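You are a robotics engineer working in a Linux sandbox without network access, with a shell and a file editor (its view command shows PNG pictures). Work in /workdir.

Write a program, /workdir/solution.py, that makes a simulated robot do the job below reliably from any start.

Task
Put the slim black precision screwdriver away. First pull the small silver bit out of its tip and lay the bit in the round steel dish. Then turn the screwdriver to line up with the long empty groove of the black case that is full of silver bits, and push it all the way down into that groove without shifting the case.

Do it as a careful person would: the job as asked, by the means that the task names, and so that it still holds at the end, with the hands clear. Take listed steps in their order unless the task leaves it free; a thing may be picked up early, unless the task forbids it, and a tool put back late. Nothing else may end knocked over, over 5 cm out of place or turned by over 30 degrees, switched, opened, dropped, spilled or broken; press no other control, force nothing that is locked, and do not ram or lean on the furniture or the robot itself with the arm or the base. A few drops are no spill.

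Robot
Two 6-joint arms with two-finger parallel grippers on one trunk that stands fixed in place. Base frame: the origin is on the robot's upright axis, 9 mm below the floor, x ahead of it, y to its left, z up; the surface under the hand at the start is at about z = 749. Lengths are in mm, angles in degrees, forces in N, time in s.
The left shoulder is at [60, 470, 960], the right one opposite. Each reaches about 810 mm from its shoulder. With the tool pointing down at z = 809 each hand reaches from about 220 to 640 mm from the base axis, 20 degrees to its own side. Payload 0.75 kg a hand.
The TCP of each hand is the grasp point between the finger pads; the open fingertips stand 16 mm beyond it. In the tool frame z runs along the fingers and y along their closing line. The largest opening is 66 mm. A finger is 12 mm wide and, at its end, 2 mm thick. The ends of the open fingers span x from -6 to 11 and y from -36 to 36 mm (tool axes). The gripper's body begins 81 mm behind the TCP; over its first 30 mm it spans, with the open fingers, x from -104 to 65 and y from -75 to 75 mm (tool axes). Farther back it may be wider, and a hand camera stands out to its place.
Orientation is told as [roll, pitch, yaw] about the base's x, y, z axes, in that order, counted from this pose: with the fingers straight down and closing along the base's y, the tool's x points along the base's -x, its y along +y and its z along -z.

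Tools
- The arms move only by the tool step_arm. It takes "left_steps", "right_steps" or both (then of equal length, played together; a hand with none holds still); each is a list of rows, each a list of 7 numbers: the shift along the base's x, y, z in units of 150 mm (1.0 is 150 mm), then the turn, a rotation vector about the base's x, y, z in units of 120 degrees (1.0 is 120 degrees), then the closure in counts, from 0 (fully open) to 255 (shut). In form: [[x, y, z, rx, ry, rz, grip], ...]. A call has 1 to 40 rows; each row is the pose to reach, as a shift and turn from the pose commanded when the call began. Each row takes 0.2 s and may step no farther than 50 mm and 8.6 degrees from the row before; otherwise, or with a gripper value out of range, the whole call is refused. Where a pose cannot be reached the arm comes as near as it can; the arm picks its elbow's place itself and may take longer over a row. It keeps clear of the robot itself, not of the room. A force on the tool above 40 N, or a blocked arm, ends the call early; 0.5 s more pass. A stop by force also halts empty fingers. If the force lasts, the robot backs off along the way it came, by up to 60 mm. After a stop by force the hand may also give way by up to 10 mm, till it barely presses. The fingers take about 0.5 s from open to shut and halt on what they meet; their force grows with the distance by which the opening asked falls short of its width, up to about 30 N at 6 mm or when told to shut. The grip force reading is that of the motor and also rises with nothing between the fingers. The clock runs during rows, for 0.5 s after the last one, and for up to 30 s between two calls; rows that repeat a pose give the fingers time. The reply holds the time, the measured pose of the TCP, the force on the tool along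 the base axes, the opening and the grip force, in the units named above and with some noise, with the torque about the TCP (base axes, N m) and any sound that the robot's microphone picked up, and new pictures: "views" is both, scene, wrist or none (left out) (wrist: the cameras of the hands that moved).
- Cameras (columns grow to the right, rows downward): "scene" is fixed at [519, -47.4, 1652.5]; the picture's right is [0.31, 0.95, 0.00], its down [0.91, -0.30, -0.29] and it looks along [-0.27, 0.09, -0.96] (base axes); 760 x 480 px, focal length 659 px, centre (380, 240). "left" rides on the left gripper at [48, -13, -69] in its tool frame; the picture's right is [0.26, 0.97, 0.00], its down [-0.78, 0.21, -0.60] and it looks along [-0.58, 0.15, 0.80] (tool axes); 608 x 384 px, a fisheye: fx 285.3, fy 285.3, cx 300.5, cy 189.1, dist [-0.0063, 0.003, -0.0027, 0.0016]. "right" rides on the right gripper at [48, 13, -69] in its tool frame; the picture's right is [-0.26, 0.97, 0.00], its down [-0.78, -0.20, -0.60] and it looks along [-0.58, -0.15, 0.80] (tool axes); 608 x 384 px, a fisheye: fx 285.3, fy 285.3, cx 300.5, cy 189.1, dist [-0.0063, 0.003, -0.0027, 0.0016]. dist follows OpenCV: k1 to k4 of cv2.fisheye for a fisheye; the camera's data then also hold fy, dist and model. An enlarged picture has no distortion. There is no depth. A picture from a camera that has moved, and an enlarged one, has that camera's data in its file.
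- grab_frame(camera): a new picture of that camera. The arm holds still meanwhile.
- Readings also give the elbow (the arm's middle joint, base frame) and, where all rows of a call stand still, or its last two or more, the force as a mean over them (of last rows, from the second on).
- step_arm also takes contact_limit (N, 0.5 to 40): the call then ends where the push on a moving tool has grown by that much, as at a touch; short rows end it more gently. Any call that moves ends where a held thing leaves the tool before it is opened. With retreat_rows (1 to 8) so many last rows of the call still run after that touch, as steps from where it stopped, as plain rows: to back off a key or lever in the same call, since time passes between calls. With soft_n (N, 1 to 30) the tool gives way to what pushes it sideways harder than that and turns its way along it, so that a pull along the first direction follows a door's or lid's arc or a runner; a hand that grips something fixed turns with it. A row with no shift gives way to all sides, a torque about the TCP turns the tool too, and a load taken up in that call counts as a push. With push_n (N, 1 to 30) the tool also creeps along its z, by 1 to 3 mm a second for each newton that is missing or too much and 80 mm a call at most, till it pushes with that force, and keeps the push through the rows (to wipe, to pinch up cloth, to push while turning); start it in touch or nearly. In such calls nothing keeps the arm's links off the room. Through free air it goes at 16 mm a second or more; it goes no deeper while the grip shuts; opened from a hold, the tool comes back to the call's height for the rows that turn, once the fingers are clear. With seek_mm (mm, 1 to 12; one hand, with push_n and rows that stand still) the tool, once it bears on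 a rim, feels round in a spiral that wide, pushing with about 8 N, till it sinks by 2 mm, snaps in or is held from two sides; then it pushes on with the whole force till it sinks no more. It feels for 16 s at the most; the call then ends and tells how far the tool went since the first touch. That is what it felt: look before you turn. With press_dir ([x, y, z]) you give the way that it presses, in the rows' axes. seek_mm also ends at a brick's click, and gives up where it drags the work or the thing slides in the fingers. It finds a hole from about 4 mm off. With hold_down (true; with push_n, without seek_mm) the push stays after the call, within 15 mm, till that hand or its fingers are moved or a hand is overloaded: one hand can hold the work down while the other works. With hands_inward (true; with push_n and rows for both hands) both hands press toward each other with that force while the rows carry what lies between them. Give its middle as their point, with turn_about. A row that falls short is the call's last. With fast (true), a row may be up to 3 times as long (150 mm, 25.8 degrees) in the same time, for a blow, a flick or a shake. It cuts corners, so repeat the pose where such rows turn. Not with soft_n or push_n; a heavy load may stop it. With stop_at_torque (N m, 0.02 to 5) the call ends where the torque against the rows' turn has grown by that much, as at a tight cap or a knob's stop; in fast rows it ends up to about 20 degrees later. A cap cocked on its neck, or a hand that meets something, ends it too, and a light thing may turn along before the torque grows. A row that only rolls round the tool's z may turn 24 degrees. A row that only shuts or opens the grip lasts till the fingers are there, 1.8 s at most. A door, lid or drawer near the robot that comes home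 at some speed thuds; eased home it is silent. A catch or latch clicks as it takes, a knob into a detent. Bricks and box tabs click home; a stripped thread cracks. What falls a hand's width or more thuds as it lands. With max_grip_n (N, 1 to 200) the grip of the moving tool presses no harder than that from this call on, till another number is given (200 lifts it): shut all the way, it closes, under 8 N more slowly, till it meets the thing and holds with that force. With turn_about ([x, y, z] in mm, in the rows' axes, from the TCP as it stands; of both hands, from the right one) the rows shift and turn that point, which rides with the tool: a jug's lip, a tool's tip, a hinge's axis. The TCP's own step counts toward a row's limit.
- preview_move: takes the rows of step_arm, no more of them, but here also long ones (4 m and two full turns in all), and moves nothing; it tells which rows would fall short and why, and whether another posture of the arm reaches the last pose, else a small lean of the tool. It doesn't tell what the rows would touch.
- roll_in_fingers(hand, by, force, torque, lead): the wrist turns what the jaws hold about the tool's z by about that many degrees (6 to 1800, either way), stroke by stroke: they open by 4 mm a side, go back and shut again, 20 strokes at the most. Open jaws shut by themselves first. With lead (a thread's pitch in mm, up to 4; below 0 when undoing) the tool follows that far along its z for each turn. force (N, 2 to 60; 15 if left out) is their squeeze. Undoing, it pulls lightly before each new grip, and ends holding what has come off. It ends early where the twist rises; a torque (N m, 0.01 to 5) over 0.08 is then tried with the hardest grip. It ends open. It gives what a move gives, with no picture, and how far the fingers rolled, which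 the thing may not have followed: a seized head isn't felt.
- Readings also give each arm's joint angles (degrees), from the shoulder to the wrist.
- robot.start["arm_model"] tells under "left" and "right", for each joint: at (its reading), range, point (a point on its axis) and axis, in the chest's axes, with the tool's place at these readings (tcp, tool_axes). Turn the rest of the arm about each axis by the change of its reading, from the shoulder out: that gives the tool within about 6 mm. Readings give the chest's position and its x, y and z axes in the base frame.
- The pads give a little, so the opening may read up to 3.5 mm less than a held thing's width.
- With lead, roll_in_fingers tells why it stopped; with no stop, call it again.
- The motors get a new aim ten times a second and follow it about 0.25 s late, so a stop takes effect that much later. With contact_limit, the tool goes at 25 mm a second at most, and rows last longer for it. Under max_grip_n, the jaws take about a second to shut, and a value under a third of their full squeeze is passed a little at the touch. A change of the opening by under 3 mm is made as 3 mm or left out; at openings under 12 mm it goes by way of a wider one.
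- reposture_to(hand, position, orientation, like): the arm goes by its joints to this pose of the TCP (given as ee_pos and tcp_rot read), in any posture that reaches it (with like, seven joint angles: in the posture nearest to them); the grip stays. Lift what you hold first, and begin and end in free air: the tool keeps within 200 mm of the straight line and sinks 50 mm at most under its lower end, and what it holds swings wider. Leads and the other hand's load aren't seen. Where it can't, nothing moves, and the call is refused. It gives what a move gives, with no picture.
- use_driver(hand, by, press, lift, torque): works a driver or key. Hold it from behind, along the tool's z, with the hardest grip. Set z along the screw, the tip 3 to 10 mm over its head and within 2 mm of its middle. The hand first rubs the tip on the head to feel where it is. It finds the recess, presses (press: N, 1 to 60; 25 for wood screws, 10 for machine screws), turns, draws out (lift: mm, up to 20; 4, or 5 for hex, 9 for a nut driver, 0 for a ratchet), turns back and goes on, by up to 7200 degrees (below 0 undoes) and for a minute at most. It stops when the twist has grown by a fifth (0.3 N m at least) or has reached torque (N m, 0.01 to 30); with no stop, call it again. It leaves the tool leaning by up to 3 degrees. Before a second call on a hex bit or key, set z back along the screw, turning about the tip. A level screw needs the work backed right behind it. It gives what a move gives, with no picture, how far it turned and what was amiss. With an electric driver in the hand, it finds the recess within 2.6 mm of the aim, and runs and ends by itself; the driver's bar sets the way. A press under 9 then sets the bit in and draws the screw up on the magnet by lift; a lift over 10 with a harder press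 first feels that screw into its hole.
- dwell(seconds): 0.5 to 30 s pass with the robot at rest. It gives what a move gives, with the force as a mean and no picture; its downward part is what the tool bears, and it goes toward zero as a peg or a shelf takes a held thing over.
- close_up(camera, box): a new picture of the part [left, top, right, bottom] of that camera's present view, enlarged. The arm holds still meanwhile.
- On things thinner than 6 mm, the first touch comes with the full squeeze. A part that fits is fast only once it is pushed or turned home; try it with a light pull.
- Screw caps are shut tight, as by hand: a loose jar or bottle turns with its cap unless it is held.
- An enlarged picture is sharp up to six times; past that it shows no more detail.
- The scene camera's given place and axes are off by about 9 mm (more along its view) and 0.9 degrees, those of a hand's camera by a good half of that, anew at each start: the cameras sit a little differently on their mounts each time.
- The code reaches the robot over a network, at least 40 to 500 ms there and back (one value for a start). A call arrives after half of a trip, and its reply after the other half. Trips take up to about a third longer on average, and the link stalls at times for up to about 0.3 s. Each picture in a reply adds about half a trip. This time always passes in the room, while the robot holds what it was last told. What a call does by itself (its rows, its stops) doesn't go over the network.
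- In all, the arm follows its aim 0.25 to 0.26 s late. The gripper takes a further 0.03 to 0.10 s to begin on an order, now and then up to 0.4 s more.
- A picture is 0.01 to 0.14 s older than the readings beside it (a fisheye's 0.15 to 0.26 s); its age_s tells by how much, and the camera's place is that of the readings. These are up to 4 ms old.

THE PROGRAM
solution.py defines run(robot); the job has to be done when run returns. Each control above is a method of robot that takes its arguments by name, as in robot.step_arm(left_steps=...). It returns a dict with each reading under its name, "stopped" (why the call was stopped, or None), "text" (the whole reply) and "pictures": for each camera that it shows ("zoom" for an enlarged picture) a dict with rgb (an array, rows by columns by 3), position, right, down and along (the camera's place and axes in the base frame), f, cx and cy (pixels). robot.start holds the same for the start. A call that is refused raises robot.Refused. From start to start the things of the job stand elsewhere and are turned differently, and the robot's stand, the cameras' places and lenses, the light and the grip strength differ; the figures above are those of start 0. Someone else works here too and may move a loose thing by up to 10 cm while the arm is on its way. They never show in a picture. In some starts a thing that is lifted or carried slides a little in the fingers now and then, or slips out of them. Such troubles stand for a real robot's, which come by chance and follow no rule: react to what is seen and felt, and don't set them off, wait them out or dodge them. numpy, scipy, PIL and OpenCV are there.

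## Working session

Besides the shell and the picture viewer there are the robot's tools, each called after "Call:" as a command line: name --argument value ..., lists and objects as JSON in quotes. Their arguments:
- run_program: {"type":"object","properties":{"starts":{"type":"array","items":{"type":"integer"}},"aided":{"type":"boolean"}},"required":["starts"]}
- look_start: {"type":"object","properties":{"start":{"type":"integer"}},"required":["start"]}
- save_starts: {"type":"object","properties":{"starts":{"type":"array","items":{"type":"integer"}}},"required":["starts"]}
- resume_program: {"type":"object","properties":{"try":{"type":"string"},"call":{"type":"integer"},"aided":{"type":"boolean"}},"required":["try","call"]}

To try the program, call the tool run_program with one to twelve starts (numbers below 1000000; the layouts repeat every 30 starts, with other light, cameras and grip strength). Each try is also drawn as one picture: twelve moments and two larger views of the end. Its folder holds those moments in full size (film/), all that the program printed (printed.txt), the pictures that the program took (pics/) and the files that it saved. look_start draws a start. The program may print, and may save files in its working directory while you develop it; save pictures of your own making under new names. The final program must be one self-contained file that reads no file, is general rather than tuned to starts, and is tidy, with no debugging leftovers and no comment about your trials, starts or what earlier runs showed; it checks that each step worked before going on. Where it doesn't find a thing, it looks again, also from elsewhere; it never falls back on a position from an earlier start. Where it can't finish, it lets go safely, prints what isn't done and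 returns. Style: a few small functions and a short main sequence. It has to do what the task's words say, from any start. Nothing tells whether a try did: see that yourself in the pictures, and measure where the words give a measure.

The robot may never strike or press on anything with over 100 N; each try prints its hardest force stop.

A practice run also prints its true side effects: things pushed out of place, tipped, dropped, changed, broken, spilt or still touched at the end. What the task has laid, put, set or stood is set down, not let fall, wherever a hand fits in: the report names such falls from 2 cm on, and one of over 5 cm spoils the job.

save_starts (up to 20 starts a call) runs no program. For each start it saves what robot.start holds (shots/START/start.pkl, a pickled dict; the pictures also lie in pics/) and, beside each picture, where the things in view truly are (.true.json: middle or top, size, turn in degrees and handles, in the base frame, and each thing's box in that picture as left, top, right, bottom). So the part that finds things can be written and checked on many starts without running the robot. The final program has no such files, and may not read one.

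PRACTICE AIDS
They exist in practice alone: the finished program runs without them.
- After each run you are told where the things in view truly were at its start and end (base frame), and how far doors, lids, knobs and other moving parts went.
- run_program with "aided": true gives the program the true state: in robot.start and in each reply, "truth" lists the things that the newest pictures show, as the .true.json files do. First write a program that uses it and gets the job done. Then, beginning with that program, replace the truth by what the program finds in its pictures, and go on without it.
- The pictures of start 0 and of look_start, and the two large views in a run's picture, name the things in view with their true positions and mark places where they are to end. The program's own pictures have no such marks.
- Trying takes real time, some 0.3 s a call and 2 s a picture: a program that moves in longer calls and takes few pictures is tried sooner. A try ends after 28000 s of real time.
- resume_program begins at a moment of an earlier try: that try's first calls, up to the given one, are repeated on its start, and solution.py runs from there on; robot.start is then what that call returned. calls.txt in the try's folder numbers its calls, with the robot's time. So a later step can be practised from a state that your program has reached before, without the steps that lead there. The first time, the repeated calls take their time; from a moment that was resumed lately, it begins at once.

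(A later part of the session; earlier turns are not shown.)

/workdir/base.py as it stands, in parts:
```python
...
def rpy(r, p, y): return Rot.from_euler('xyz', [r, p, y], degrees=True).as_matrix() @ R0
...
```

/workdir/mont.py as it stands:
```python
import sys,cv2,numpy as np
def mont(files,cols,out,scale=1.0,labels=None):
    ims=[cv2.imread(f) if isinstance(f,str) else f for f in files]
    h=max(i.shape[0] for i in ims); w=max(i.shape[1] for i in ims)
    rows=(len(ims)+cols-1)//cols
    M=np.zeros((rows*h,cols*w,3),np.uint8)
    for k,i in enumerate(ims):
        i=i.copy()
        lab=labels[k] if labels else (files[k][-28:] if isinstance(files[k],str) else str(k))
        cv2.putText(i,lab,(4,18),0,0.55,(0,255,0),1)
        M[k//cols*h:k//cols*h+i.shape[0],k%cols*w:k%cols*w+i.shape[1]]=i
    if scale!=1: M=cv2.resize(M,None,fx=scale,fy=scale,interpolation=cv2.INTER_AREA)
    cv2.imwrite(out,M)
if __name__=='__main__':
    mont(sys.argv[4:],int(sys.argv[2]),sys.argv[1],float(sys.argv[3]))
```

```bash
cd /workdir; cat > kin.py <<'E'
import numpy as np
from scipy.spatial.transform import Rotation as Rot
from base import *
def ry(a): c, s = np.cos(a), np.sin(a); return np.array([[c, 0, s], [0, 1, 0], [-s, 0, c]])
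def rz(a): c, s = np.cos(a), np.sin(a); return np.array([[c, -s, 0], [s, c, 0], [0, 0, 1]])
SG = {'left': -1, 'right': 1}
def fk(side, q, full=False):
    s = SG[side]; q = np.radians(q)
    sh = np.array([60, -s * 470, 960.])
    A = rz(s * q[0]); B = A @ ry(q[1]); el = sh + B @ [60, 0, 300]
    C = B @ ry(q[2]); w = el + C @ [0, 0, 300]
    D = C @ rz(s * q[3]); E = D @ ry(q[4]); F = E @ rz(s * q[5])
    p = w + F[:, 2] * 200
    if not full: return p, F
    ax = [s * A[:, 2], A[:, 1], A[:, 1], s * C[:, 2], D[:, 1], s * E[:, 2]]
    pt = [sh, sh, el, w, w, w]
    J = np.array([np.r_[np.cross(a, p - o), a] for a, o in zip(ax, pt)]).T
    return p, F, J
def ik(side, p, R):
    s = SG[side]
    w = p - R[:, 2] * 200 - [60, -s * 470, 960.]
    a = np.arctan2(w[1], w[0]); d = np.linalg.norm(w); l1 = np.hypot(60, 300); off = np.arctan2(60, 300)
    c = (d * d - l1 * l1 - 300 ** 2) / (2 * l1 * 300)
    if c > 1: return None
    b = np.arccos(c)
    q2 = np.arctan2(np.hypot(w[0], w[1]), w[2]) - np.arctan2(300 * np.sin(b), l1 + 300 * np.cos(b)) - off
    q3 = b + off
    M = (rz(a) @ ry(q2 + q3)).T @ R
    q4 = np.arctan2(M[1, 2], M[0, 2]); q5 = np.arccos(M[2, 2]); q6 = np.arctan2(M[2, 1], -M[2, 0])
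    return np.degrees([s * a, q2, q3, s * q4, q5, s * q6])
def jq(r, side): return np.array(r[side + '_joint angles'])[[0, 1, 3, 4, 5, 6]]
E
cat > an1.py <<'E'
from kin import *
import sys
for st in (0,1):
  D = pickle.load(open(f'runs/004_start{st}/log.pkl','rb'))
  for i, side in enumerate(('left','right')):
    E=[];X=[];T=[];Q=[];QC=[]
    for c, r in D[1:]:
        q = jq(r, side); p, R, J = fk(side, q, True)
        E.append(p - r[side+'_ee_pos'])
        qc = ik(side, *c[i]); qm = ik(side, np.array(r[side+'_ee_pos']), rpy(*r[side+'_tcp_rot']))
        J[:3] /= 1000
        T.append(J.T @ np.r_[r[side+'_wrist_force'], r[side+'_wrist_torque']]); X.append(qc - q); Q.append(q); QC.append(qc)
    E,X,T,Q,QC = map(np.array,(E,X,T,Q,QC))
    print(st, side, 'fk err', E.mean(0), E.std(0))
    for j in range(6):
        A=np.c_[X[:,j],np.ones(len(X))]; k=np.linalg.lstsq(A,T[:,j],rcond=None)[0]
        print('  j',j,'qc-q pct',np.percentile(X[:,j],[2,15,50,85,98]),'k',np.round(k,3),'res',np.round((A@k-T[:,j]).std(),3))
    if st==0 and side=='right':
        for n in range(0,46):
            print(n, np.array(D[n+1][1][side+'_ee_pos'])-D[n+1][0][i][0], X[n], Q[n]-Q[n-1], D[n+1][1][side+'_wrist_force'])
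E
python3 an1.py
```

```text
0 left fk err [ 0.31 -0.24 -0.4 ] [0.23 0.23 0.3 ]
  j 0 qc-q pct [0.18 0.33 0.49 0.85 0.99] k [-1.47  0.85] res 0.664
  j 1 qc-q pct [-0.99 -0.56  0.17  1.17  1.42] k [-0.97  0.85] res 1.246
  j 2 qc-q pct [-0.9  -0.62 -0.04  0.26  0.42] k [-7.64 -1.34] res 1.418
  j 3 qc-q pct [-3.05 -2.7  -1.41 -0.9  -0.5 ] k [-0.01 -0.08] res 0.239
  j 4 qc-q pct [-1.79 -1.39 -0.64 -0.25 -0.06] k [0.39 0.08] res 1.709
  j 5 qc-q pct [0.18 0.45 1.39 2.96 3.62] k [ 0.01 -0.02] res 0.058
0 right fk err [ 0.29  0.24 -0.3 ] [0.26 0.22 0.31]
  j 0 qc-q pct [0.07 0.17 0.41 0.57 0.75] k [-1.19  0.45] res 0.665
  j 1 qc-q pct [-1.56 -1.36 -0.4   0.66  1.01] k [-0.32  0.47] res 1.55
  j 2 qc-q pct [-1.25 -0.73 -0.32  0.23  0.32] k [-8.02 -2.5 ] res 2.146
  j 3 qc-q pct [-1.34 -1.07 -0.78 -0.49 -0.38] k [-0.18 -0.21] res 0.461
  j 4 qc-q pct [-0.97 -0.74 -0.47  0.05  0.57] k [1.5  0.28] res 2.288
  j 5 qc-q pct [-0.08  0.25  0.59  0.96  1.29] k [-0.02  0.02] res 0.043
0 [-2.27 -0.02  5.34] [ 0.15  0.94 -0.38 -0.73  0.06  0.31] [  2.4   8.7 -28.3 -12.7  43.6  -5.5] [-2.1, -0.2, 4.5]
1 [-2.07 -0.32  4.84] [ 0.15  0.84 -0.38 -0.73  0.06  0.41] [ 0.   0.1  0.   0.   0.  -0.1] [-4.7, -1.9, 4.3]
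2 [-4.07 -1.52  2.14] [ 0.15  0.9  -0.96 -0.73  0.25  0.38] [-0.2  0.3  0.   0.   0.  -0.2] [-13.3, -9.0, -0.3]
3 [-4.17 -1.82  1.94] [ 0.16  0.95 -1.14 -0.72  0.45  0.35] [-0.2  0.3 -0.4  0.   0.  -0.2] [-14.8, -10.6, -1.5]
4 [-3.67 -1.12  2.04] [ 0.07  0.91 -1.03 -0.71  0.45  0.33] [-0.1  0.4 -0.7  0.   0.2 -0.2] [-14.3, -10.9, -0.9]
5 [-3.47 -0.82  1.54] [ 0.08  0.77 -1.03 -0.71  0.45  0.3 ] [-0.2  0.5 -0.6  0.   0.2 -0.2] [-14.2, -11.5, -1.6]
6 [-4.47 -1.32  1.84] [ 0.09  0.94 -1.23 -0.7   0.55  0.27] [-0.2  0.2 -0.4  0.   0.1 -0.2] [-15.4, -11.5, -2.1]
7 [-4.07 -1.92  2.04] [ 0.1   1.   -1.34 -0.69  0.56  0.35] [-0.2  0.3 -0.5  0.   0.2 -0.3] [-15.1, -11.1, -1.7]
8 [-3.77 -1.62  1.54] [ 0.22  0.87 -1.16 -0.68  0.58  0.43] [-0.3  0.5 -0.8  0.   0.2 -0.3] [-15.8, -10.3, -2.0]
9 [-1.37 -1.72  1.54] [ 0.4   0.5  -0.54 -0.69  0.26  0.65] [0.  0.  0.  0.  0.1 0. ] [-4.5, -2.1, 1.1]
10 [-0.27 -2.02 -0.16] [ 0.49  0.14 -0.33 -0.7   0.05  0.67] [0.1 0.  0.4 0.  0.  0.2] [7.0, 5.7, 3.0]
11 [-0.87 -3.12 -3.66] [ 0.48 -0.23 -0.43 -0.71  0.15  0.7 ] [ 0.2  0.   0.7  0.  -0.3  0.2] [10.2, 7.0, 2.8]
12 [-0.47 -2.82 -5.96] [ 0.57 -0.59 -0.23 -0.71  0.15  0.73] [ 0.1  0.   0.4  0.  -0.2  0.2] [11.0, 8.6, 1.4]
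13 [-0.77 -2.92 -8.56] [ 0.56 -0.95 -0.24 -0.72  0.15  0.75] [ 0.2  0.   0.6  0.  -0.2  0.2] [13.1, 10.0, -0.7]
14 [ -1.47  -2.72 -11.46] [ 0.45 -1.3  -0.26 -0.73  0.05  0.68] [ 0.3  0.   0.6  0.  -0.1  0.3] [17.0, 12.6, -0.7]
15 [ -0.97  -2.92 -12.36] [ 0.45 -1.46 -0.08 -0.73  0.06  0.71] [ 0.2 -0.2  0.4  0.  -0.2  0.2] [17.1, 12.5, -1.6]
16 [ -1.27  -3.12 -12.46] [ 0.55 -1.41 -0.31 -0.74  0.17  0.74] [ 0.1 -0.4  0.8  0.  -0.3  0.2] [17.3, 12.3, -2.5]
17 [ -1.17  -3.32 -11.76] [ 0.54 -1.36 -0.14 -0.74 -0.02  0.77] [ 0.2 -0.4  0.4  0.   0.   0.2] [17.5, 12.5, -2.0]
18 [ -1.97  -3.22 -12.06] [ 0.44 -1.4  -0.37 -0.75  0.1   0.61] [ 0.3 -0.3  0.8  0.  -0.3  0.4] [15.7, 11.9, -1.2]
19 [ -1.37  -3.42 -11.06] [ 0.55 -1.35 -0.22 -0.76  0.02  0.74] [ 0.1 -0.4  0.4  0.  -0.1  0.1] [15.7, 12.0, -1.3]
20 [ -2.17  -2.82 -10.86] [ 0.45 -1.29 -0.27 -0.76  0.04  0.67] [ 0.3 -0.4  0.6  0.  -0.2  0.3] [16.4, 12.0, -1.2]
21 [ -1.87  -2.62 -11.06] [ 0.46 -1.33 -0.22 -0.77  0.07  0.71] [ 0.2 -0.3  0.5  0.  -0.2  0.2] [16.2, 11.6, -2.3]
22 [ -1.57  -2.52 -11.06] [ 0.46 -1.37 -0.18 -0.77 -0.    0.65] [ 0.2 -0.3  0.5  0.  -0.1  0.3] [16.0, 11.9, -2.2]
23 [-2.05 -0.23 -6.64] [ 0.27 -1.22  0.32 -1.01 -0.7   0.83] [ -3.4 -16.   18.9  13.9 -14.6 -27.2] [12.0, 10.8, -0.3]
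24 [-2.05 -2.63 -6.64] [ 0.59 -0.87 -0.13 -1.18 -0.54  1.28] [ 0.  -0.1  0.1  0.1 -0.1 -0.1] [11.0, 7.2, -1.0]
25 [-3.15 -4.03 -6.54] [ 0.7  -0.61 -0.47 -1.25 -0.47  1.24] [0.2 0.  0.  0.  0.  0.4] [6.1, 2.1, -2.9]
26 [-4.25 -4.63 -6.34] [ 0.72 -0.35 -0.82 -1.32 -0.4   1.29] [0.3 0.  0.  0.  0.  0.3] [-2.9, -3.4, -5.8]
27 [-3.55 -4.43 -4.34] [ 0.73 -0.09 -0.77 -1.3  -0.33  1.24] [ 0.3  0.  -0.4 -0.1  0.   0.4] [-4.8, -5.0, -5.7]
28 [-2.85 -4.13 -2.84] [ 0.73  0.17 -0.73 -1.27 -0.25  1.19] [ 0.3  0.  -0.4 -0.1  0.   0.4] [-7.1, -6.0, -3.7]
29 [-2.85 -3.43 -0.54] [ 0.64  0.44 -0.69 -1.24 -0.18  1.24] [ 0.4  0.  -0.4 -0.1  0.   0.3] [-8.2, -7.1, -4.3]
30 [-3.05 -4.03  0.86] [ 0.74  0.7  -0.85 -1.3  -0.1   1.28] [ 0.2  0.  -0.2  0.   0.   0.3] [-10.6, -9.0, -3.7]
31 [-3.05 -1.53  0.86] [ 0.44  0.44 -0.49 -1.24 -0.18  0.94] [0. 0. 0. 0. 0. 0.] [-4.5, -2.4, -0.8]
32 [-1.85 -0.03  0.86] [ 0.33  0.17 -0.13 -1.17 -0.25  0.89] [-0.2  0.   0.   0.   0.  -0.3] [2.6, 3.6, 0.6]
33 [-1.05 -0.13 -0.14] [ 0.43 -0.09  0.13 -1.1  -0.33  0.94] [-0.4  0.   0.1  0.   0.  -0.4] [6.8, 5.9, 2.0]
34 [-0.65 -0.13 -1.24] [ 0.42 -0.35  0.28 -1.12 -0.4   0.99] [-0.3  0.   0.2  0.1  0.  -0.4] [8.1, 8.7, 0.9]
35 [-1.05 -0.03 -2.94] [ 0.4  -0.61  0.23 -1.05 -0.47  1.04] [-0.3  0.   0.4  0.   0.  -0.4] [10.2, 8.5, 1.1]
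36 [-1.95 -0.53 -5.34] [ 0.39 -0.87  0.17 -1.08 -0.54  0.98] [-0.3  0.   0.4  0.1  0.  -0.3] [12.6, 8.9, 0.1]
37 [-1.85 -0.53 -6.64] [ 0.37 -1.12  0.22 -1.11 -0.6   1.03] [-0.3  0.   0.3  0.1  0.  -0.4] [12.5, 11.3, -1.4]
38 [-1.65 -0.23 -7.14] [ 0.35 -1.28  0.25 -1.14 -0.56  0.96] [-0.3 -0.1  0.3  0.1 -0.1 -0.3] [13.5, 10.8, 0.2]
39 [-1.75 -0.63 -6.54] [ 0.43 -1.23  0.29 -1.06 -0.62  1.  ] [-0.4 -0.3  0.3  0.   0.  -0.4] [13.3, 11.1, -0.9]
40 [-1.25 -0.53 -6.44] [ 0.41 -1.18  0.32 -1.09 -0.68  1.03] [-0.3 -0.3  0.3  0.1  0.  -0.4] [13.1, 9.4, -0.9]
41 [-1.95 -0.23 -6.04] [ 0.28 -1.13  0.25 -1.12 -0.64  0.96] [-0.2 -0.3  0.4  0.1 -0.1 -0.3] [12.7, 10.5, -0.2]
42 [-1.55 -0.03 -5.84] [ 0.35 -1.17  0.37 -1.04 -0.69  0.99] [-0.4 -0.2  0.2  0.   0.  -0.4] [13.1, 10.6, -0.5]
43 [-2.65 -0.43 -6.34] [ 0.32 -1.12  0.19 -1.07 -0.64  0.91] [-0.3 -0.3  0.5  0.1 -0.1 -0.3] [13.0, 10.7, -1.5]
44 [-2.05 -0.23 -6.04] [ 0.28 -1.06  0.21 -1.09 -0.69  0.93] [-0.3 -0.3  0.3  0.1  0.  -0.4] [13.1, 9.7, -0.3]
45 [-4.01 -1.49  2.45] [ 0.12  0.65 -0.66 -0.49 -0.27  0.26] [-10.3  11.5 -13.   17.6  15.2 -14.8] [-14.8, -5.9, -1.6]
1 left fk err [ 0.32 -0.29 -0.33] [0.24 0.24 0.29]
  j 0 qc-q pct [0.04 0.11 0.38 0.65 0.79] k [-2.04  0.92] res 0.695
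  j 1 qc-q pct [-1.3  -0.85  0.06  1.05  1.19] k [-0.77  0.64] res 1.508
  j 2 qc-q pct [-1.   -0.88 -0.24  0.29  0.44] k [-8.02 -1.75] res 1.759
  j 3 qc-q pct [-2.15 -1.92 -1.15 -0.84 -0.57] k [ 0.04 -0.02] res 0.297
  j 4 qc-q pct [-1.69 -1.   -0.51 -0.12  0.12] k [0.86 0.44] res 1.997
  j 5 qc-q pct [-0.09  0.39  1.15  2.    2.47] k [ 0.01 -0.01] res 0.053
1 right fk err [ 0.28  0.25 -0.33] [0.21 0.26 0.27]
  j 0 qc-q pct [0.15 0.27 0.42 0.57 0.7 ] k [-0.85  0.33] res 0.716
  j 1 qc-q pct [-1.71 -1.33 -0.35  0.61  0.94] k [-0.27  0.46] res 1.705
  j 2 qc-q pct [-1.1  -0.81 -0.05  0.37  0.56] k [-7.94 -1.82] res 1.873
  j 3 qc-q pct [-1.28 -1.13 -0.92 -0.69 -0.45] k [-0.09 -0.14] res 0.478
  j 4 qc-q pct [-0.99 -0.87 -0.46 -0.13  0.29] k [1.56 0.36] res 2.458
  j 5 qc-q pct [-0.16  0.21  0.63  0.86  1.23] k [ 0.02 -0.01] res 0.043
```

```bash
cd /workdir; cat > an2.py <<'E'
from kin import *
for st in (0,1):
  D = pickle.load(open(f'runs/004_start{st}/log.pkl','rb'))
  for i, side in enumerate(('left','right')):
    Q=np.array([jq(r,side) for c,r in D[1:]]); QC=np.array([ik(side,*c[i]) for c,r in D[1:]]); X=QC-Q
    F=np.array([r[side+'_wrist_force'] for c,r in D[1:]])
    dQ=np.diff(Q,axis=0,prepend=Q[:1])
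    # blocks: big moves
    big=[n for n in range(len(Q)) if n==0 or np.abs(dQ[n]).max()>3]
    print(st,side)
    for a,b in zip(big,big[1:]+[len(Q)]):
        if b-a<10: continue
        o=[]
        for j in range(6):
            up=[X[n,j] for n in range(a+1,b) if dQ[n,j]>0.15]; dn=[X[n,j] for n in range(a+1,b) if dQ[n,j]<-0.15]
            o.append('%5.2f %5.2f'%((np.median(up)+np.median(dn))/2,(np.median(up)-np.median(dn))/2) if up and dn else '     -     ')
        print('  ',' | '.join(o), Q[a].round())
    # force model
    A=[];B=[]
    for q,x,f in zip(Q,X,F):
        J=fk(side,q,True)[2][:3]/1000; P=np.linalg.pinv(J.T)
        A.append(np.c_[P*np.radians(x),P]);B.append(f)
    A=np.vstack(A);B=np.concatenate(B);k=np.linalg.lstsq(A,B,rcond=None)[0];print('  K',k,(A@k-B).std())
    A=[]
    for q,x,f in zip(Q,X,F):
        J=fk(side,q,True)[2].copy();J[:3]/=1000; P=np.linalg.inv(J.T)[:3]
        A.append(np.c_[P*np.radians(x),P])
    A=np.vstack(A);k=np.linalg.lstsq(A,B,rcond=None)[0];print('  K6',k,(A@k-B).std())
E
python3 an2.py
```

```text
0 left
    0.71  0.22 |  0.49  0.90 | -0.20  0.40 | -2.88  0.13 | -0.58  0.10 |  3.27  0.25 [ 37.  12. 118. -13.  36.  15.]
    0.67  0.18 |  0.28  0.88 |  0.01  0.36 | -1.47  0.18 | -1.66  0.10 |  1.47  0.29 [ 30.   7. 124.  30.  30. -30.]
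        -      |      -      | -0.33  0.34 | -1.49  0.11 | -0.63  0.22 |  1.47  0.17 [ 27.  10. 113.  25.  32.  -7.]
    0.36  0.15 |  0.39  0.94 | -0.38  0.42 |      -      | -0.62  0.24 |      -      [ 29.  10. 116.  35.  50. -10.]
    0.54  0.15 |  0.62  0.84 | -0.13  0.41 | -1.90  0.04 | -0.34  0.19 |  2.31  0.12 [ 43.   1. 120. -15.  40.  34.]
        -      |      -      | -0.14  0.33 |      -      | -0.42  0.21 |      -      [44. 23. 85.  2. 75.  5.]
  K [-170.7  -112.76 -533.48 -129.65 -145.56    0.     -0.25    2.2    -3.12    2.12    1.17    0.  ] 2.8777264188976805
  K6 [-112.66 -128.93 -243.23  -79.91   15.96   25.26    0.      1.31   -0.6    -1.18   -0.17    0.47] 2.4549757345966254
0 right
    0.29  0.16 | -0.23  1.14 | -0.70  0.45 |      -      |  0.31  0.19 |  0.53  0.18 [39. 23. 87. -9. 71. 10.]
    0.55  0.17 |      -      | -0.25  0.50 |      -      |      -      |  1.11  0.13 [ 36.   7. 110.   5.  55. -16.]
        -      |      -      | -0.19  0.39 |      -      | -0.61  0.21 |  0.40  0.12 [ 24.  17.  99.  24.  70. -33.]
    0.38  0.18 | -0.49  1.03 | -0.12  0.38 |      -      | -0.56  0.18 |  0.44  0.18 [ 29.  14. 100.  15.  62. -18.]
    0.37  0.21 | -0.30  1.08 | -0.27  0.45 |      -      |      -      |  0.11  0.18 [ 24.  14. 101.  25.  75. -12.]
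        -      |      -      | -0.30  0.27 | -0.89 -0.04 | -0.77  0.20 |  0.78 -0.00 [ 29.   6. 118.  46.  44. -37.]
  K [-109.5  -120.5  -698.64    1.14 -269.25    0.      1.83    0.86   -5.65   -3.4     0.23   -0.  ] 3.564069094293119
  K6 [-124.9  -137.34 -222.41   92.79   61.5     0.26    3.21   -0.44   -1.5    -1.17    0.42   -2.63] 2.9365782195795145
1 left
    0.47  0.19 |  0.23  0.95 | -0.16  0.38 | -1.99  0.10 | -0.43  0.14 |  2.20  0.21 [ 38.  11. 117. -14.  36.  16.]
    0.57  0.19 |  0.03  0.93 | -0.01  0.45 | -1.29  0.14 | -1.46  0.24 |  1.33  0.19 [ 30.   7. 124.  30.  30. -30.]
        -      |      -      | -0.53  0.38 | -1.85  0.03 | -0.29  0.27 |  1.86  0.08 [ 27.  10. 114.  25.  31.  -7.]
    0.30  0.20 |  0.13  0.98 | -0.41  0.51 |      -      | -0.48  0.27 |  0.17  0.08 [ 29.  10. 116.  36.  49. -10.]
    0.34  0.25 |  0.34  0.92 | -0.27  0.54 | -1.21  0.26 | -0.22  0.22 |  1.31  0.33 [ 43.   1. 121. -15.  40.  35.]
        -      |      -      | -0.05  0.34 |      -      | -0.21  0.03 |      -      [44. 23. 85.  2. 74.  5.]
  K [-253.85  -91.23 -588.69 -264.92 -177.18    0.     -0.63    2.13   -4.21    1.79    2.51   -0.  ] 3.210237247067838
  K6 [ -83.95 -103.83 -270.72   84.92   32.78  -23.83    0.17    1.02   -0.58    1.59    0.37    0.71] 3.0808379668833608
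1 right
    0.32  0.14 | -0.37  1.18 | -0.43  0.50 |      -      |  0.04  0.17 |  0.64  0.17 [39. 23. 86. -8. 71. 10.]
    0.45  0.17 |      -      | -0.12  0.51 |      -      | -0.53  0.16 |  0.81  0.15 [ 36.   7. 109.   5.  55. -16.]
        -      |      -      | -0.12  0.43 |      -      | -0.75  0.17 |  0.37  0.12 [ 24.  17.  99.  24.  70. -33.]
    0.53  0.15 | -0.59  1.11 |  0.01  0.55 |      -      | -0.74  0.17 |  0.95  0.16 [ 29.  14. 100.  15.  62. -18.]
    0.42  0.13 | -0.20  0.98 | -0.35  0.47 |      -      |      -      |  0.02  0.16 [ 24.  14. 101.  25.  75. -12.]
        -      |      -      | -0.31  0.48 | -0.88  0.11 | -0.52  0.22 |  0.57  0.11 [ 29.   7. 117.  46.  44. -37.]
  K [-133.6  -117.27 -677.9   -68.09 -357.19   -0.     -0.57    1.45   -4.55    2.1     0.45   -0.  ] 3.3853649286864296
  K6 [ -70.76 -138.21 -224.58 -124.38   74.17   -4.06    1.46    0.02   -0.63   -3.24    0.76   -0.89] 2.614534778783378
```

```bash
cd /workdir; cat > arm.py <<'E'
import pickle
import numpy as np, cv2
from scipy.spatial.transform import Rotation as Rot
np.set_printoptions(precision=2, suppress=True, linewidth=160)
LOG = []
def save(): pickle.dump(LOG, open('log.pkl', 'wb'))
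def thing(r, name): return next(t for t in r['truth'] if t['name'] == name)
DOWN = np.diag([-1., 1., -1.])
def rot(axis, deg): return Rot.from_euler(axis, deg, degrees=True).as_matrix()
def rpy(r, p, y): return rot('xyz', [r, p, y]) @ DOWN
def to_rpy(R): return Rot.from_matrix(R @ DOWN).as_euler('xyz', degrees=True)
def turn_between(A, B): return Rot.from_matrix(B @ A.T).as_rotvec(degrees=True)
def turned(rv): return Rot.from_rotvec(rv, degrees=True).as_matrix()

class Arm:
    FRICTION = np.array([.15, .9, .38, .1, .15, .14])
    def __init__(s, robot, side):
        s.robot, s.side, s.sign = robot, side, 1 if side == 'right' else -1
        s.shoulder = np.array([60, -470 * s.sign, 960.])
        s.read(robot.start)
        s.cmd, s.bias, s.grip = s.q.copy(), np.zeros(6), 0
        s.play = s.FRICTION.copy()
    def fk(s, q):
        B = rot('ZY', [s.sign * q[0], q[1]]); C = B @ rot('y', q[2])
        R = C @ rot('ZYZ', [s.sign * q[3], q[4], s.sign * q[5]])
        return s.shoulder + B @ [60, 0, 300] + 300 * C[:, 2] + 200 * R[:, 2], R
    def ik(s, p, R):
        w = p - 200 * R[:, 2] - s.shoulder
        upper, kink = np.hypot(60, 300), np.arctan2(60, 300)
        bend = np.arccos(np.clip((w @ w - upper ** 2 - 300 ** 2) / (600 * upper), -1, 1))
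        lean = np.arctan2(np.hypot(*w[:2]), w[2]) - np.arctan2(300 * np.sin(bend), upper + 300 * np.cos(bend))
        az = np.arctan2(w[1], w[0])
        a, b, c = Rot.from_matrix(Rot.from_euler('ZY', [az, lean + bend]).as_matrix().T @ R).as_euler('ZYZ')
        return np.degrees([s.sign * az, lean - kink, bend + kink, s.sign * a, b, s.sign * c])
    def read(s, r):
        s.last = r
        s.p, s.R = np.array(r[s.side + '_ee_pos']), rpy(*r[s.side + '_tcp_rot'])
        s.q = s.ik(s.p, s.R)
        s.force, s.gap = np.array(r[s.side + '_wrist_force']), r[s.side + '_finger_gap']
    def send(s, cmds, **kw):
        p0, R0 = s.fk(s.cmd)
        rows = [[*((p - p0) / 150), *(turn_between(R0, R) / 120), s.grip] for p, R in map(s.fk, cmds)]
        before = s.q
        r = s.robot.step_arm(**{s.side + '_steps': rows}, **kw)
        s.read(r); s.cmd = cmds[-1]
        return r
    def move(s, p, R, step=20., tol=0., **kw):
        p = np.array(p, float); rv = turn_between(s.R, R)
        n = max(1, int(np.ceil(max(np.linalg.norm(p - s.p) / step, np.linalg.norm(rv) / 5))))
        at, cmd, way, cmds = s.q.copy(), s.cmd.copy(), np.zeros(6), []
        for k in np.arange(1, n + 1) / n:
            q = s.ik(s.p + k * (p - s.p), turned(k * rv) @ s.R)
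            go = abs(q - at) > np.array([.04, .06, .07, .15, .12, .15])
            way = np.where(go, np.sign(q - at), way)
            cmd = np.where(go, q + s.bias + way * s.play, cmd); at = np.where(go, q, at)
            cmds.append(cmd)
        cmds.append(cmd)
        q0 = s.q
        while cmds:
            r = s.send(cmds[:38], **kw); cmds = cmds[38:]
        lag = s.cmd - s.q
        moved = (way != 0) & (abs(s.q - q0) > .04)
        stuck = (way != 0) & ~moved
        s.bias = np.where(moved, lag - way * s.play, s.bias)
        s.bias = np.where(stuck, lag - way * s.play + way * .15 * s.play, s.bias)
        return r
    def goto(s, p, R, tol=.8, tries=6, tag='', **kw):
        H = []
        for k in range(tries):
            r = s.move(p, R, **kw)
            e, a = np.linalg.norm(s.p - p), np.linalg.norm(turn_between(s.R, R)); H.append('%.1f/%.1f' % (e, a))
            if r['stopped'] or (e < tol and a < tol * .6): break
        print(tag, s.side, np.round(p, 1), to_rpy(R).round(1), H, r['stopped'] or '')
        return r
    def hand(s, grip, rows=4, **kw):
        s.grip = grip
        return s.send([s.cmd] * rows, **kw)
    def shot(s, tag, box=None, cam=None):
        cam = cam or s.side
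        r = s.robot.grab_frame(camera=cam) if box is None else s.robot.close_up(camera=cam, box=box)
        pic = next(iter(r['pictures'].values()))
        LOG.append(dict(tag=tag, cam=cam, box=box, p=s.p, R=s.R, gap=s.gap, pic=pic, truth=r.get('truth')))
        return r
E
cat > e3.py <<'E'
def run(robot):
    L, R = Arm(robot, 'left'), Arm(robot, 'right')
    L.goto([330, 330, 1000], rpy(0, 0, 0), tries=1); R.goto([330, -330, 1000], rpy(0, 0, 0), tries=1)
    r = R.shot('scene', cam='scene')
    d = thing(r, 'precision screwdriver'); g = thing(r, 'bit case groove')
    c = np.array(d['centre']); y = d['yaw']; G = np.array(g['top']); gy = g['yaw'] - 90
    u = rot('z', y)[:, 0]; v = rot('z', gy)[:, 0]; Z = np.array([0, 0, 1.])
    for A in (L,):
        A.goto(c + 100 * Z, rpy(0, 0, y)); A.shot('d0'); A.shot('d0z', [200, 0, 400, 200])
        A.goto(c + 45 * Z + 40 * u, rpy(0, 10, y)); A.shot('d1'); A.shot('d1z', [130, 0, 470, 300])
        A.goto(c + 35 * Z, rpy(0, -25, y)); A.shot('d2'); A.shot('d2z', [170, 40, 430, 300])
        for dd in ([3,0,0],[0,0,3],[0,0,-2],[-2,0,0],[0,2,0],[0,0,2],[1,-1,-1]):
            A.goto(A.p + dd, A.R)
        A.goto(c + 100 * Z, rpy(0, 0, y), tries=1)
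    L.goto([330, 330, 1000], rpy(0, 0, 0), tries=1)
    R.goto(G + 150 * Z, rpy(0, 0, gy)); R.shot('c0'); R.shot('c0z', [150, 0, 450, 250])
    R.goto(G + 80 * Z, rpy(0, 0, gy)); R.shot('c1'); R.shot('c1z', [130, 0, 470, 300])
    R.goto(G + 60 * Z, rpy(0, -25, gy)); R.shot('c2'); R.shot('c2z', [130, 0, 470, 300])
    R.goto(G + 100 * Z + [50, 0, 0], rpy(0, 0, gy - 90)); R.shot('c3'); R.shot('c3z', [130, 0, 470, 300])
    save()
E
cat arm.py e3.py > solution.py
```

```text
(no output)
```

Call:
run_program --starts '[0]' --aided true

```text
start 0: the program crashed; ended at 20 s after 15 calls; force stops 0; side effects: none; picture: runs/005_start0/film.png
truly, at the start (base frame, mm): precision screwdriver middle [449.0, 29.0, 755.0], turned 7.0 degrees; steel parts dish middle [447.0, 133.0, 764.0], turned 165.0 degrees; bit case groove top [362.0, -120.0, 756.0], turned 168.0 degrees; nut socket bit middle [371.0, -175.0, 770.0], turned 168.0 degrees; nut socket bit middle [385.0, -178.0, 770.0], turned 168.0 degrees; nut socket bit middle [400.0, -181.0, 770.0], turned 168.0 degrees; nut socket bit middle [414.0, -184.0, 770.0], turned 168.0 degrees; thick hex bit middle [374.0, -164.0, 770.0], turned 168.0 degrees; thick hex bit middle [388.0, -167.0, 770.0], turned 168.0 degrees; thick hex bit middle [402.0, -170.0, 770.0], turned 168.0 degrees; nut socket bit middle [428.0, -187.0, 770.0], turned 168.0 degrees; pointed bit middle [392.0, -79.0, 770.0], turned 168.0 degrees; thin hex bit middle [376.0, -154.0, 770.0], turned 168.0 degrees; thin hex bit middle [390.0, -157.0, 770.0], turned 168.0 degrees; thick hex bit middle [416.0, -174.0, 770.0], turned 168.0 degrees; thin hex bit middle [404.0, -160.0, 770.0], turned 168.0 degrees
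truly, at the end (base frame, mm): precision screwdriver middle [449.0, 29.0, 755.0], turned 7.0 degrees; steel parts dish middle [446.0, 133.0, 764.0], turned 165.0 degrees; bit case groove top [362.0, -120.0, 756.0], turned 168.0 degrees; cross-head bit middle [505.0, 37.0, 755.0], turned 7.0 degrees; checker test button middle [581.0, 146.0, 777.0], slid to -0.0 (shut 0.0, open 2.0); pointed bit middle [407.0, -82.0, 770.0], turned 168.0 degrees; pointed bit middle [392.0, -79.0, 770.0], turned 168.0 degrees; pointed bit middle [421.0, -85.0, 770.0], turned 168.0 degrees; pointed bit middle [435.0, -88.0, 770.0], turned 168.0 degrees; pointed bit middle [449.0, -92.0, 770.0], turned 168.0 degrees; flat-tip bit middle [404.0, -93.0, 770.0], turned 168.0 degrees; flat-tip bit middle [418.0, -96.0, 770.0], turned 168.0 degrees; spare chassis middle [590.0, 1.0, 758.0], turned 3.0 degrees; flat-tip bit middle [433.0, -99.0, 770.0], turned 168.0 degrees; battery checker middle [594.0, 176.0, 765.0], turned 3.0 degrees; thin hex bit middle [402.0, -104.0, 770.0], turned 168.0 degrees
truly, parts that move: checker test button slides from 0 (shut) to 2 (open) mm: -0 at the start, -0 to -0 on the way, -0 at the end; black clamp screw turns from 0 (shut) to 771 (open) degrees: 0 at the start, 0 to 0 on the way, 0 at the end
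 left [ 330  330 1000] [0. 0. 0.] ['5.1/0.5'] 
 right [ 330 -330 1000] [0. 0. 0.] ['1.9/0.4'] 
 left [449.  29. 855.] [0. 0. 7.] ['12.2/0.6', '0.9/0.3', '1.3/0.3', '1.1/0.4', '3.5/0.7', '2.3/0.2'] 
Traceback (most recent call last):
  File "solution.py", line 93, in run
    A.goto(c + 45 * Z + 40 * u, rpy(0, 10, y)); A.shot('d1'); A.shot('d1z', [130, 0, 470, 300])
    ~~~~~~^^^^^^^^^^^^^^^^^^^^^^^^^^^^^^^^^^^^
  File "solution.py", line 70, in goto
    r = s.move(p, R, **kw)
  File "solution.py", line 60, in move
    r = s.send(cmds[:38], **kw); cmds = cmds[38:]
  File "solution.py", line 44, in send
    r = s.robot.step_arm(**{s.side + '_steps': rows}, **kw)
Refused: row 3 steps farther than a row can; nothing moved
```

```bash
cd /workdir; python3 - <<'E'
s=open('arm.py').read()
s=s.replace("        H = []\n","        H = []\n        reach = np.linalg.norm(np.array(p) - 200 * R[:, 2] - s.shoulder)\n        if reach > 590: print(tag, 'OUT OF REACH', reach); return\n")
s=s.replace("to_rpy(R).round(1), H,","to_rpy(R).round(1), round(reach), H,")
open('arm.py','w').write(s)
s=open('e3.py').read()
s=s.replace("rpy(0, 0, y)","rpy(0, -10, y)").replace("c + 45 * Z + 40 * u, rpy(0, 10, y)","c + 45 * Z + 20 * u, rpy(0, -10, y)")
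s=s.replace("        A.goto(c + 100 * Z, rpy(0, -10, y), tries=1)\n","        A.goto(c + 100 * Z, rpy(0, -10, y), tries=1)\n        A.goto(c + 70 * Z, rpy(0, 30, 90)); A.shot('d3'); A.shot('d3z', [150, 0, 450, 250])\n")
open('e3.py','w').write(s)
E
cat arm.py e3.py > solution.py
```

```text
(no output)
```

Call:
run_program --starts '[0]' --aided true

```text
start 0: the program ran to its end; ended at 82 s after 74 calls; force stops 0; side effects: none; picture: runs/006_start0/film.png
truly, at the start (base frame, mm): precision screwdriver middle [449.0, 29.0, 755.0], turned 7.0 degrees; steel parts dish middle [447.0, 133.0, 764.0], turned 165.0 degrees; bit case groove top [362.0, -120.0, 756.0], turned 168.0 degrees; nut socket bit middle [371.0, -175.0, 770.0], turned 168.0 degrees; nut socket bit middle [385.0, -178.0, 770.0], turned 168.0 degrees; nut socket bit middle [400.0, -181.0, 770.0], turned 168.0 degrees; nut socket bit middle [414.0, -184.0, 770.0], turned 168.0 degrees; thick hex bit middle [374.0, -164.0, 770.0], turned 168.0 degrees; thick hex bit middle [388.0, -167.0, 770.0], turned 168.0 degrees; thick hex bit middle [402.0, -170.0, 770.0], turned 168.0 degrees; nut socket bit middle [428.0, -187.0, 770.0], turned 168.0 degrees; pointed bit middle [392.0, -79.0, 770.0], turned 168.0 degrees; thin hex bit middle [376.0, -154.0, 770.0], turned 168.0 degrees; thin hex bit middle [390.0, -157.0, 770.0], turned 168.0 degrees; thick hex bit middle [416.0, -174.0, 770.0], turned 168.0 degrees; thin hex bit middle [404.0, -160.0, 770.0], turned 168.0 degrees
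truly, at the end (base frame, mm): precision screwdriver middle [449.0, 29.0, 755.0], turned 7.0 degrees; steel parts dish middle [447.0, 133.0, 764.0], turned 165.0 degrees; bit case groove top [362.0, -120.0, 756.0], turned 168.0 degrees; nut socket bit middle [411.0, -128.0, 770.0], turned 168.0 degrees; nut socket bit middle [397.0, -125.0, 770.0], turned 168.0 degrees; nut socket bit middle [426.0, -131.0, 770.0], turned 168.0 degrees; thick hex bit middle [414.0, -117.0, 770.0], turned 168.0 degrees; thick hex bit middle [400.0, -114.0, 770.0], turned 168.0 degrees; thick hex bit middle [428.0, -120.0, 770.0], turned 168.0 degrees; pointed bit middle [409.0, -139.0, 770.0], turned 168.0 degrees; thin hex bit middle [416.0, -107.0, 770.0], turned 168.0 degrees; nut socket bit middle [383.0, -122.0, 770.0], turned 168.0 degrees; nut socket bit middle [440.0, -134.0, 770.0], turned 168.0 degrees; pointed bit middle [395.0, -135.0, 770.0], turned 168.0 degrees; pointed bit middle [423.0, -142.0, 770.0], turned 168.0 degrees; thin hex bit middle [402.0, -104.0, 770.0], turned 168.0 degrees
truly, parts that move: black clamp screw turns from 0 (shut) to 771 (open) degrees: 0 at the start, 0 to 0 on the way, 0 at the end; checker test button slides from 0 (shut) to 2 (open) mm: -0 at the start, -0 to -0 on the way, -0 at the end; silver clamp screw turns from 0 (shut) to 771 (open) degrees: 0 at the start, 0 to 0 on the way, 0 at the end
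 left [ 330  330 1000] [0. 0. 0.] 387 ['5.1/0.5'] 
 right [ 330 -330 1000] [0. 0. 0.] 387 ['1.9/0.4'] 
 left [449.  29. 855.] [  0. -10.   7.] 577 ['12.2/0.6', '0.5/0.2'] 
 left [468.9  31.4 800. ] [  0. -10.   7.] 581 ['2.5/0.4', '1.6/0.4', '0.4/0.1'] 
 left [449.  29. 790.] [ -0. -25.   7.] 545 ['5.2/0.3', '2.0/0.4', '1.4/0.6', '0.7/0.0'] 
 left [452.1  29.6 789.6] [ -0. -25.   7.] 546 ['3.3/0.4', '3.8/0.5', '3.1/0.4', '1.6/0.3', '2.5/0.3', '0.8/0.2'] 
 left [451.4  29.3 792.3] [  0.1 -25.    7.1] 546 ['3.0/0.2', '3.3/0.3', '0.6/0.4'] 
 left [451.5  29.8 790.6] [  0.4 -24.9   7.2] 547 ['0.9/0.4', '3.0/0.4', '0.6/0.3'] 
 left [449.6  30.1 791.1] [  0.1 -24.9   7.4] 545 ['1.2/0.2', '2.1/0.2', '2.6/0.4', '2.4/0.3', '0.7/0.2'] 
 left [450.   31.9 791.6] [  0.2 -25.    7.2] 544 ['0.5/0.1'] 
 left [450.3  32.3 793.8] [  0.1 -24.9   7.3] 544 ['0.6/0.3'] 
 left [451.7  31.7 793.1] [ -0.1 -24.9   7.6] 545 ['2.3/0.1', '5.1/0.4', '4.1/0.5', '1.1/0.2', '1.3/0.1', '1.4/0.2'] 
 left [449.  29. 855.] [  0. -10.   7.] 577 ['1.6/0.4'] 
 left [449.  29. 825.] [ 0. 30. 90.] 519 ['3.1/1.3', '0.4/0.4'] 
 left [ 330  330 1000] [0. 0. 0.] 387 ['11.9/4.2'] 
 right [ 362. -120.  906.] [ 0.  0. 78.] 485 ['5.6/1.4', '5.5/1.1', '1.4/0.1', '1.6/0.3', '2.6/0.3', '0.9/0.3'] 
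 right [ 362. -120.  836.] [ 0.  0. 78.] 468 ['0.9/0.3', '0.9/0.0', '0.8/0.0'] 
 right [ 362. -120.  816.] [  0. -25.  78.] 392 ['2.0/0.9', '0.8/0.2', '0.9/0.4', '1.3/0.4', '1.9/0.5', '1.2/0.4'] 
 right [ 412. -120.  856.] [  0.   0. -12.] 506 ['2.5/2.5', '0.1/0.2']
```

```bash
cd /workdir; cat > show.py <<'E'
import sys,pickle,cv2,numpy as np
from mont import mont
run=sys.argv[1]; cols=int(sys.argv[2]); sc=float(sys.argv[3]); tags=sys.argv[4:]
L=pickle.load(open(f'runs/{run}/log.pkl','rb'))
S=[e for e in L if 'pic' in e and (not tags or e['tag'] in tags)]
mont([e['pic']['rgb'][...,::-1].copy() for e in S],cols,'v/a.png',sc,[e['tag']+' f=%d'%e['pic']['f'] for e in S])
E
python3 show.py 006_start0 3 1 d0z d1z d2z d3z c0z c1z c2z c3z d3
```

```text
(no output)
```

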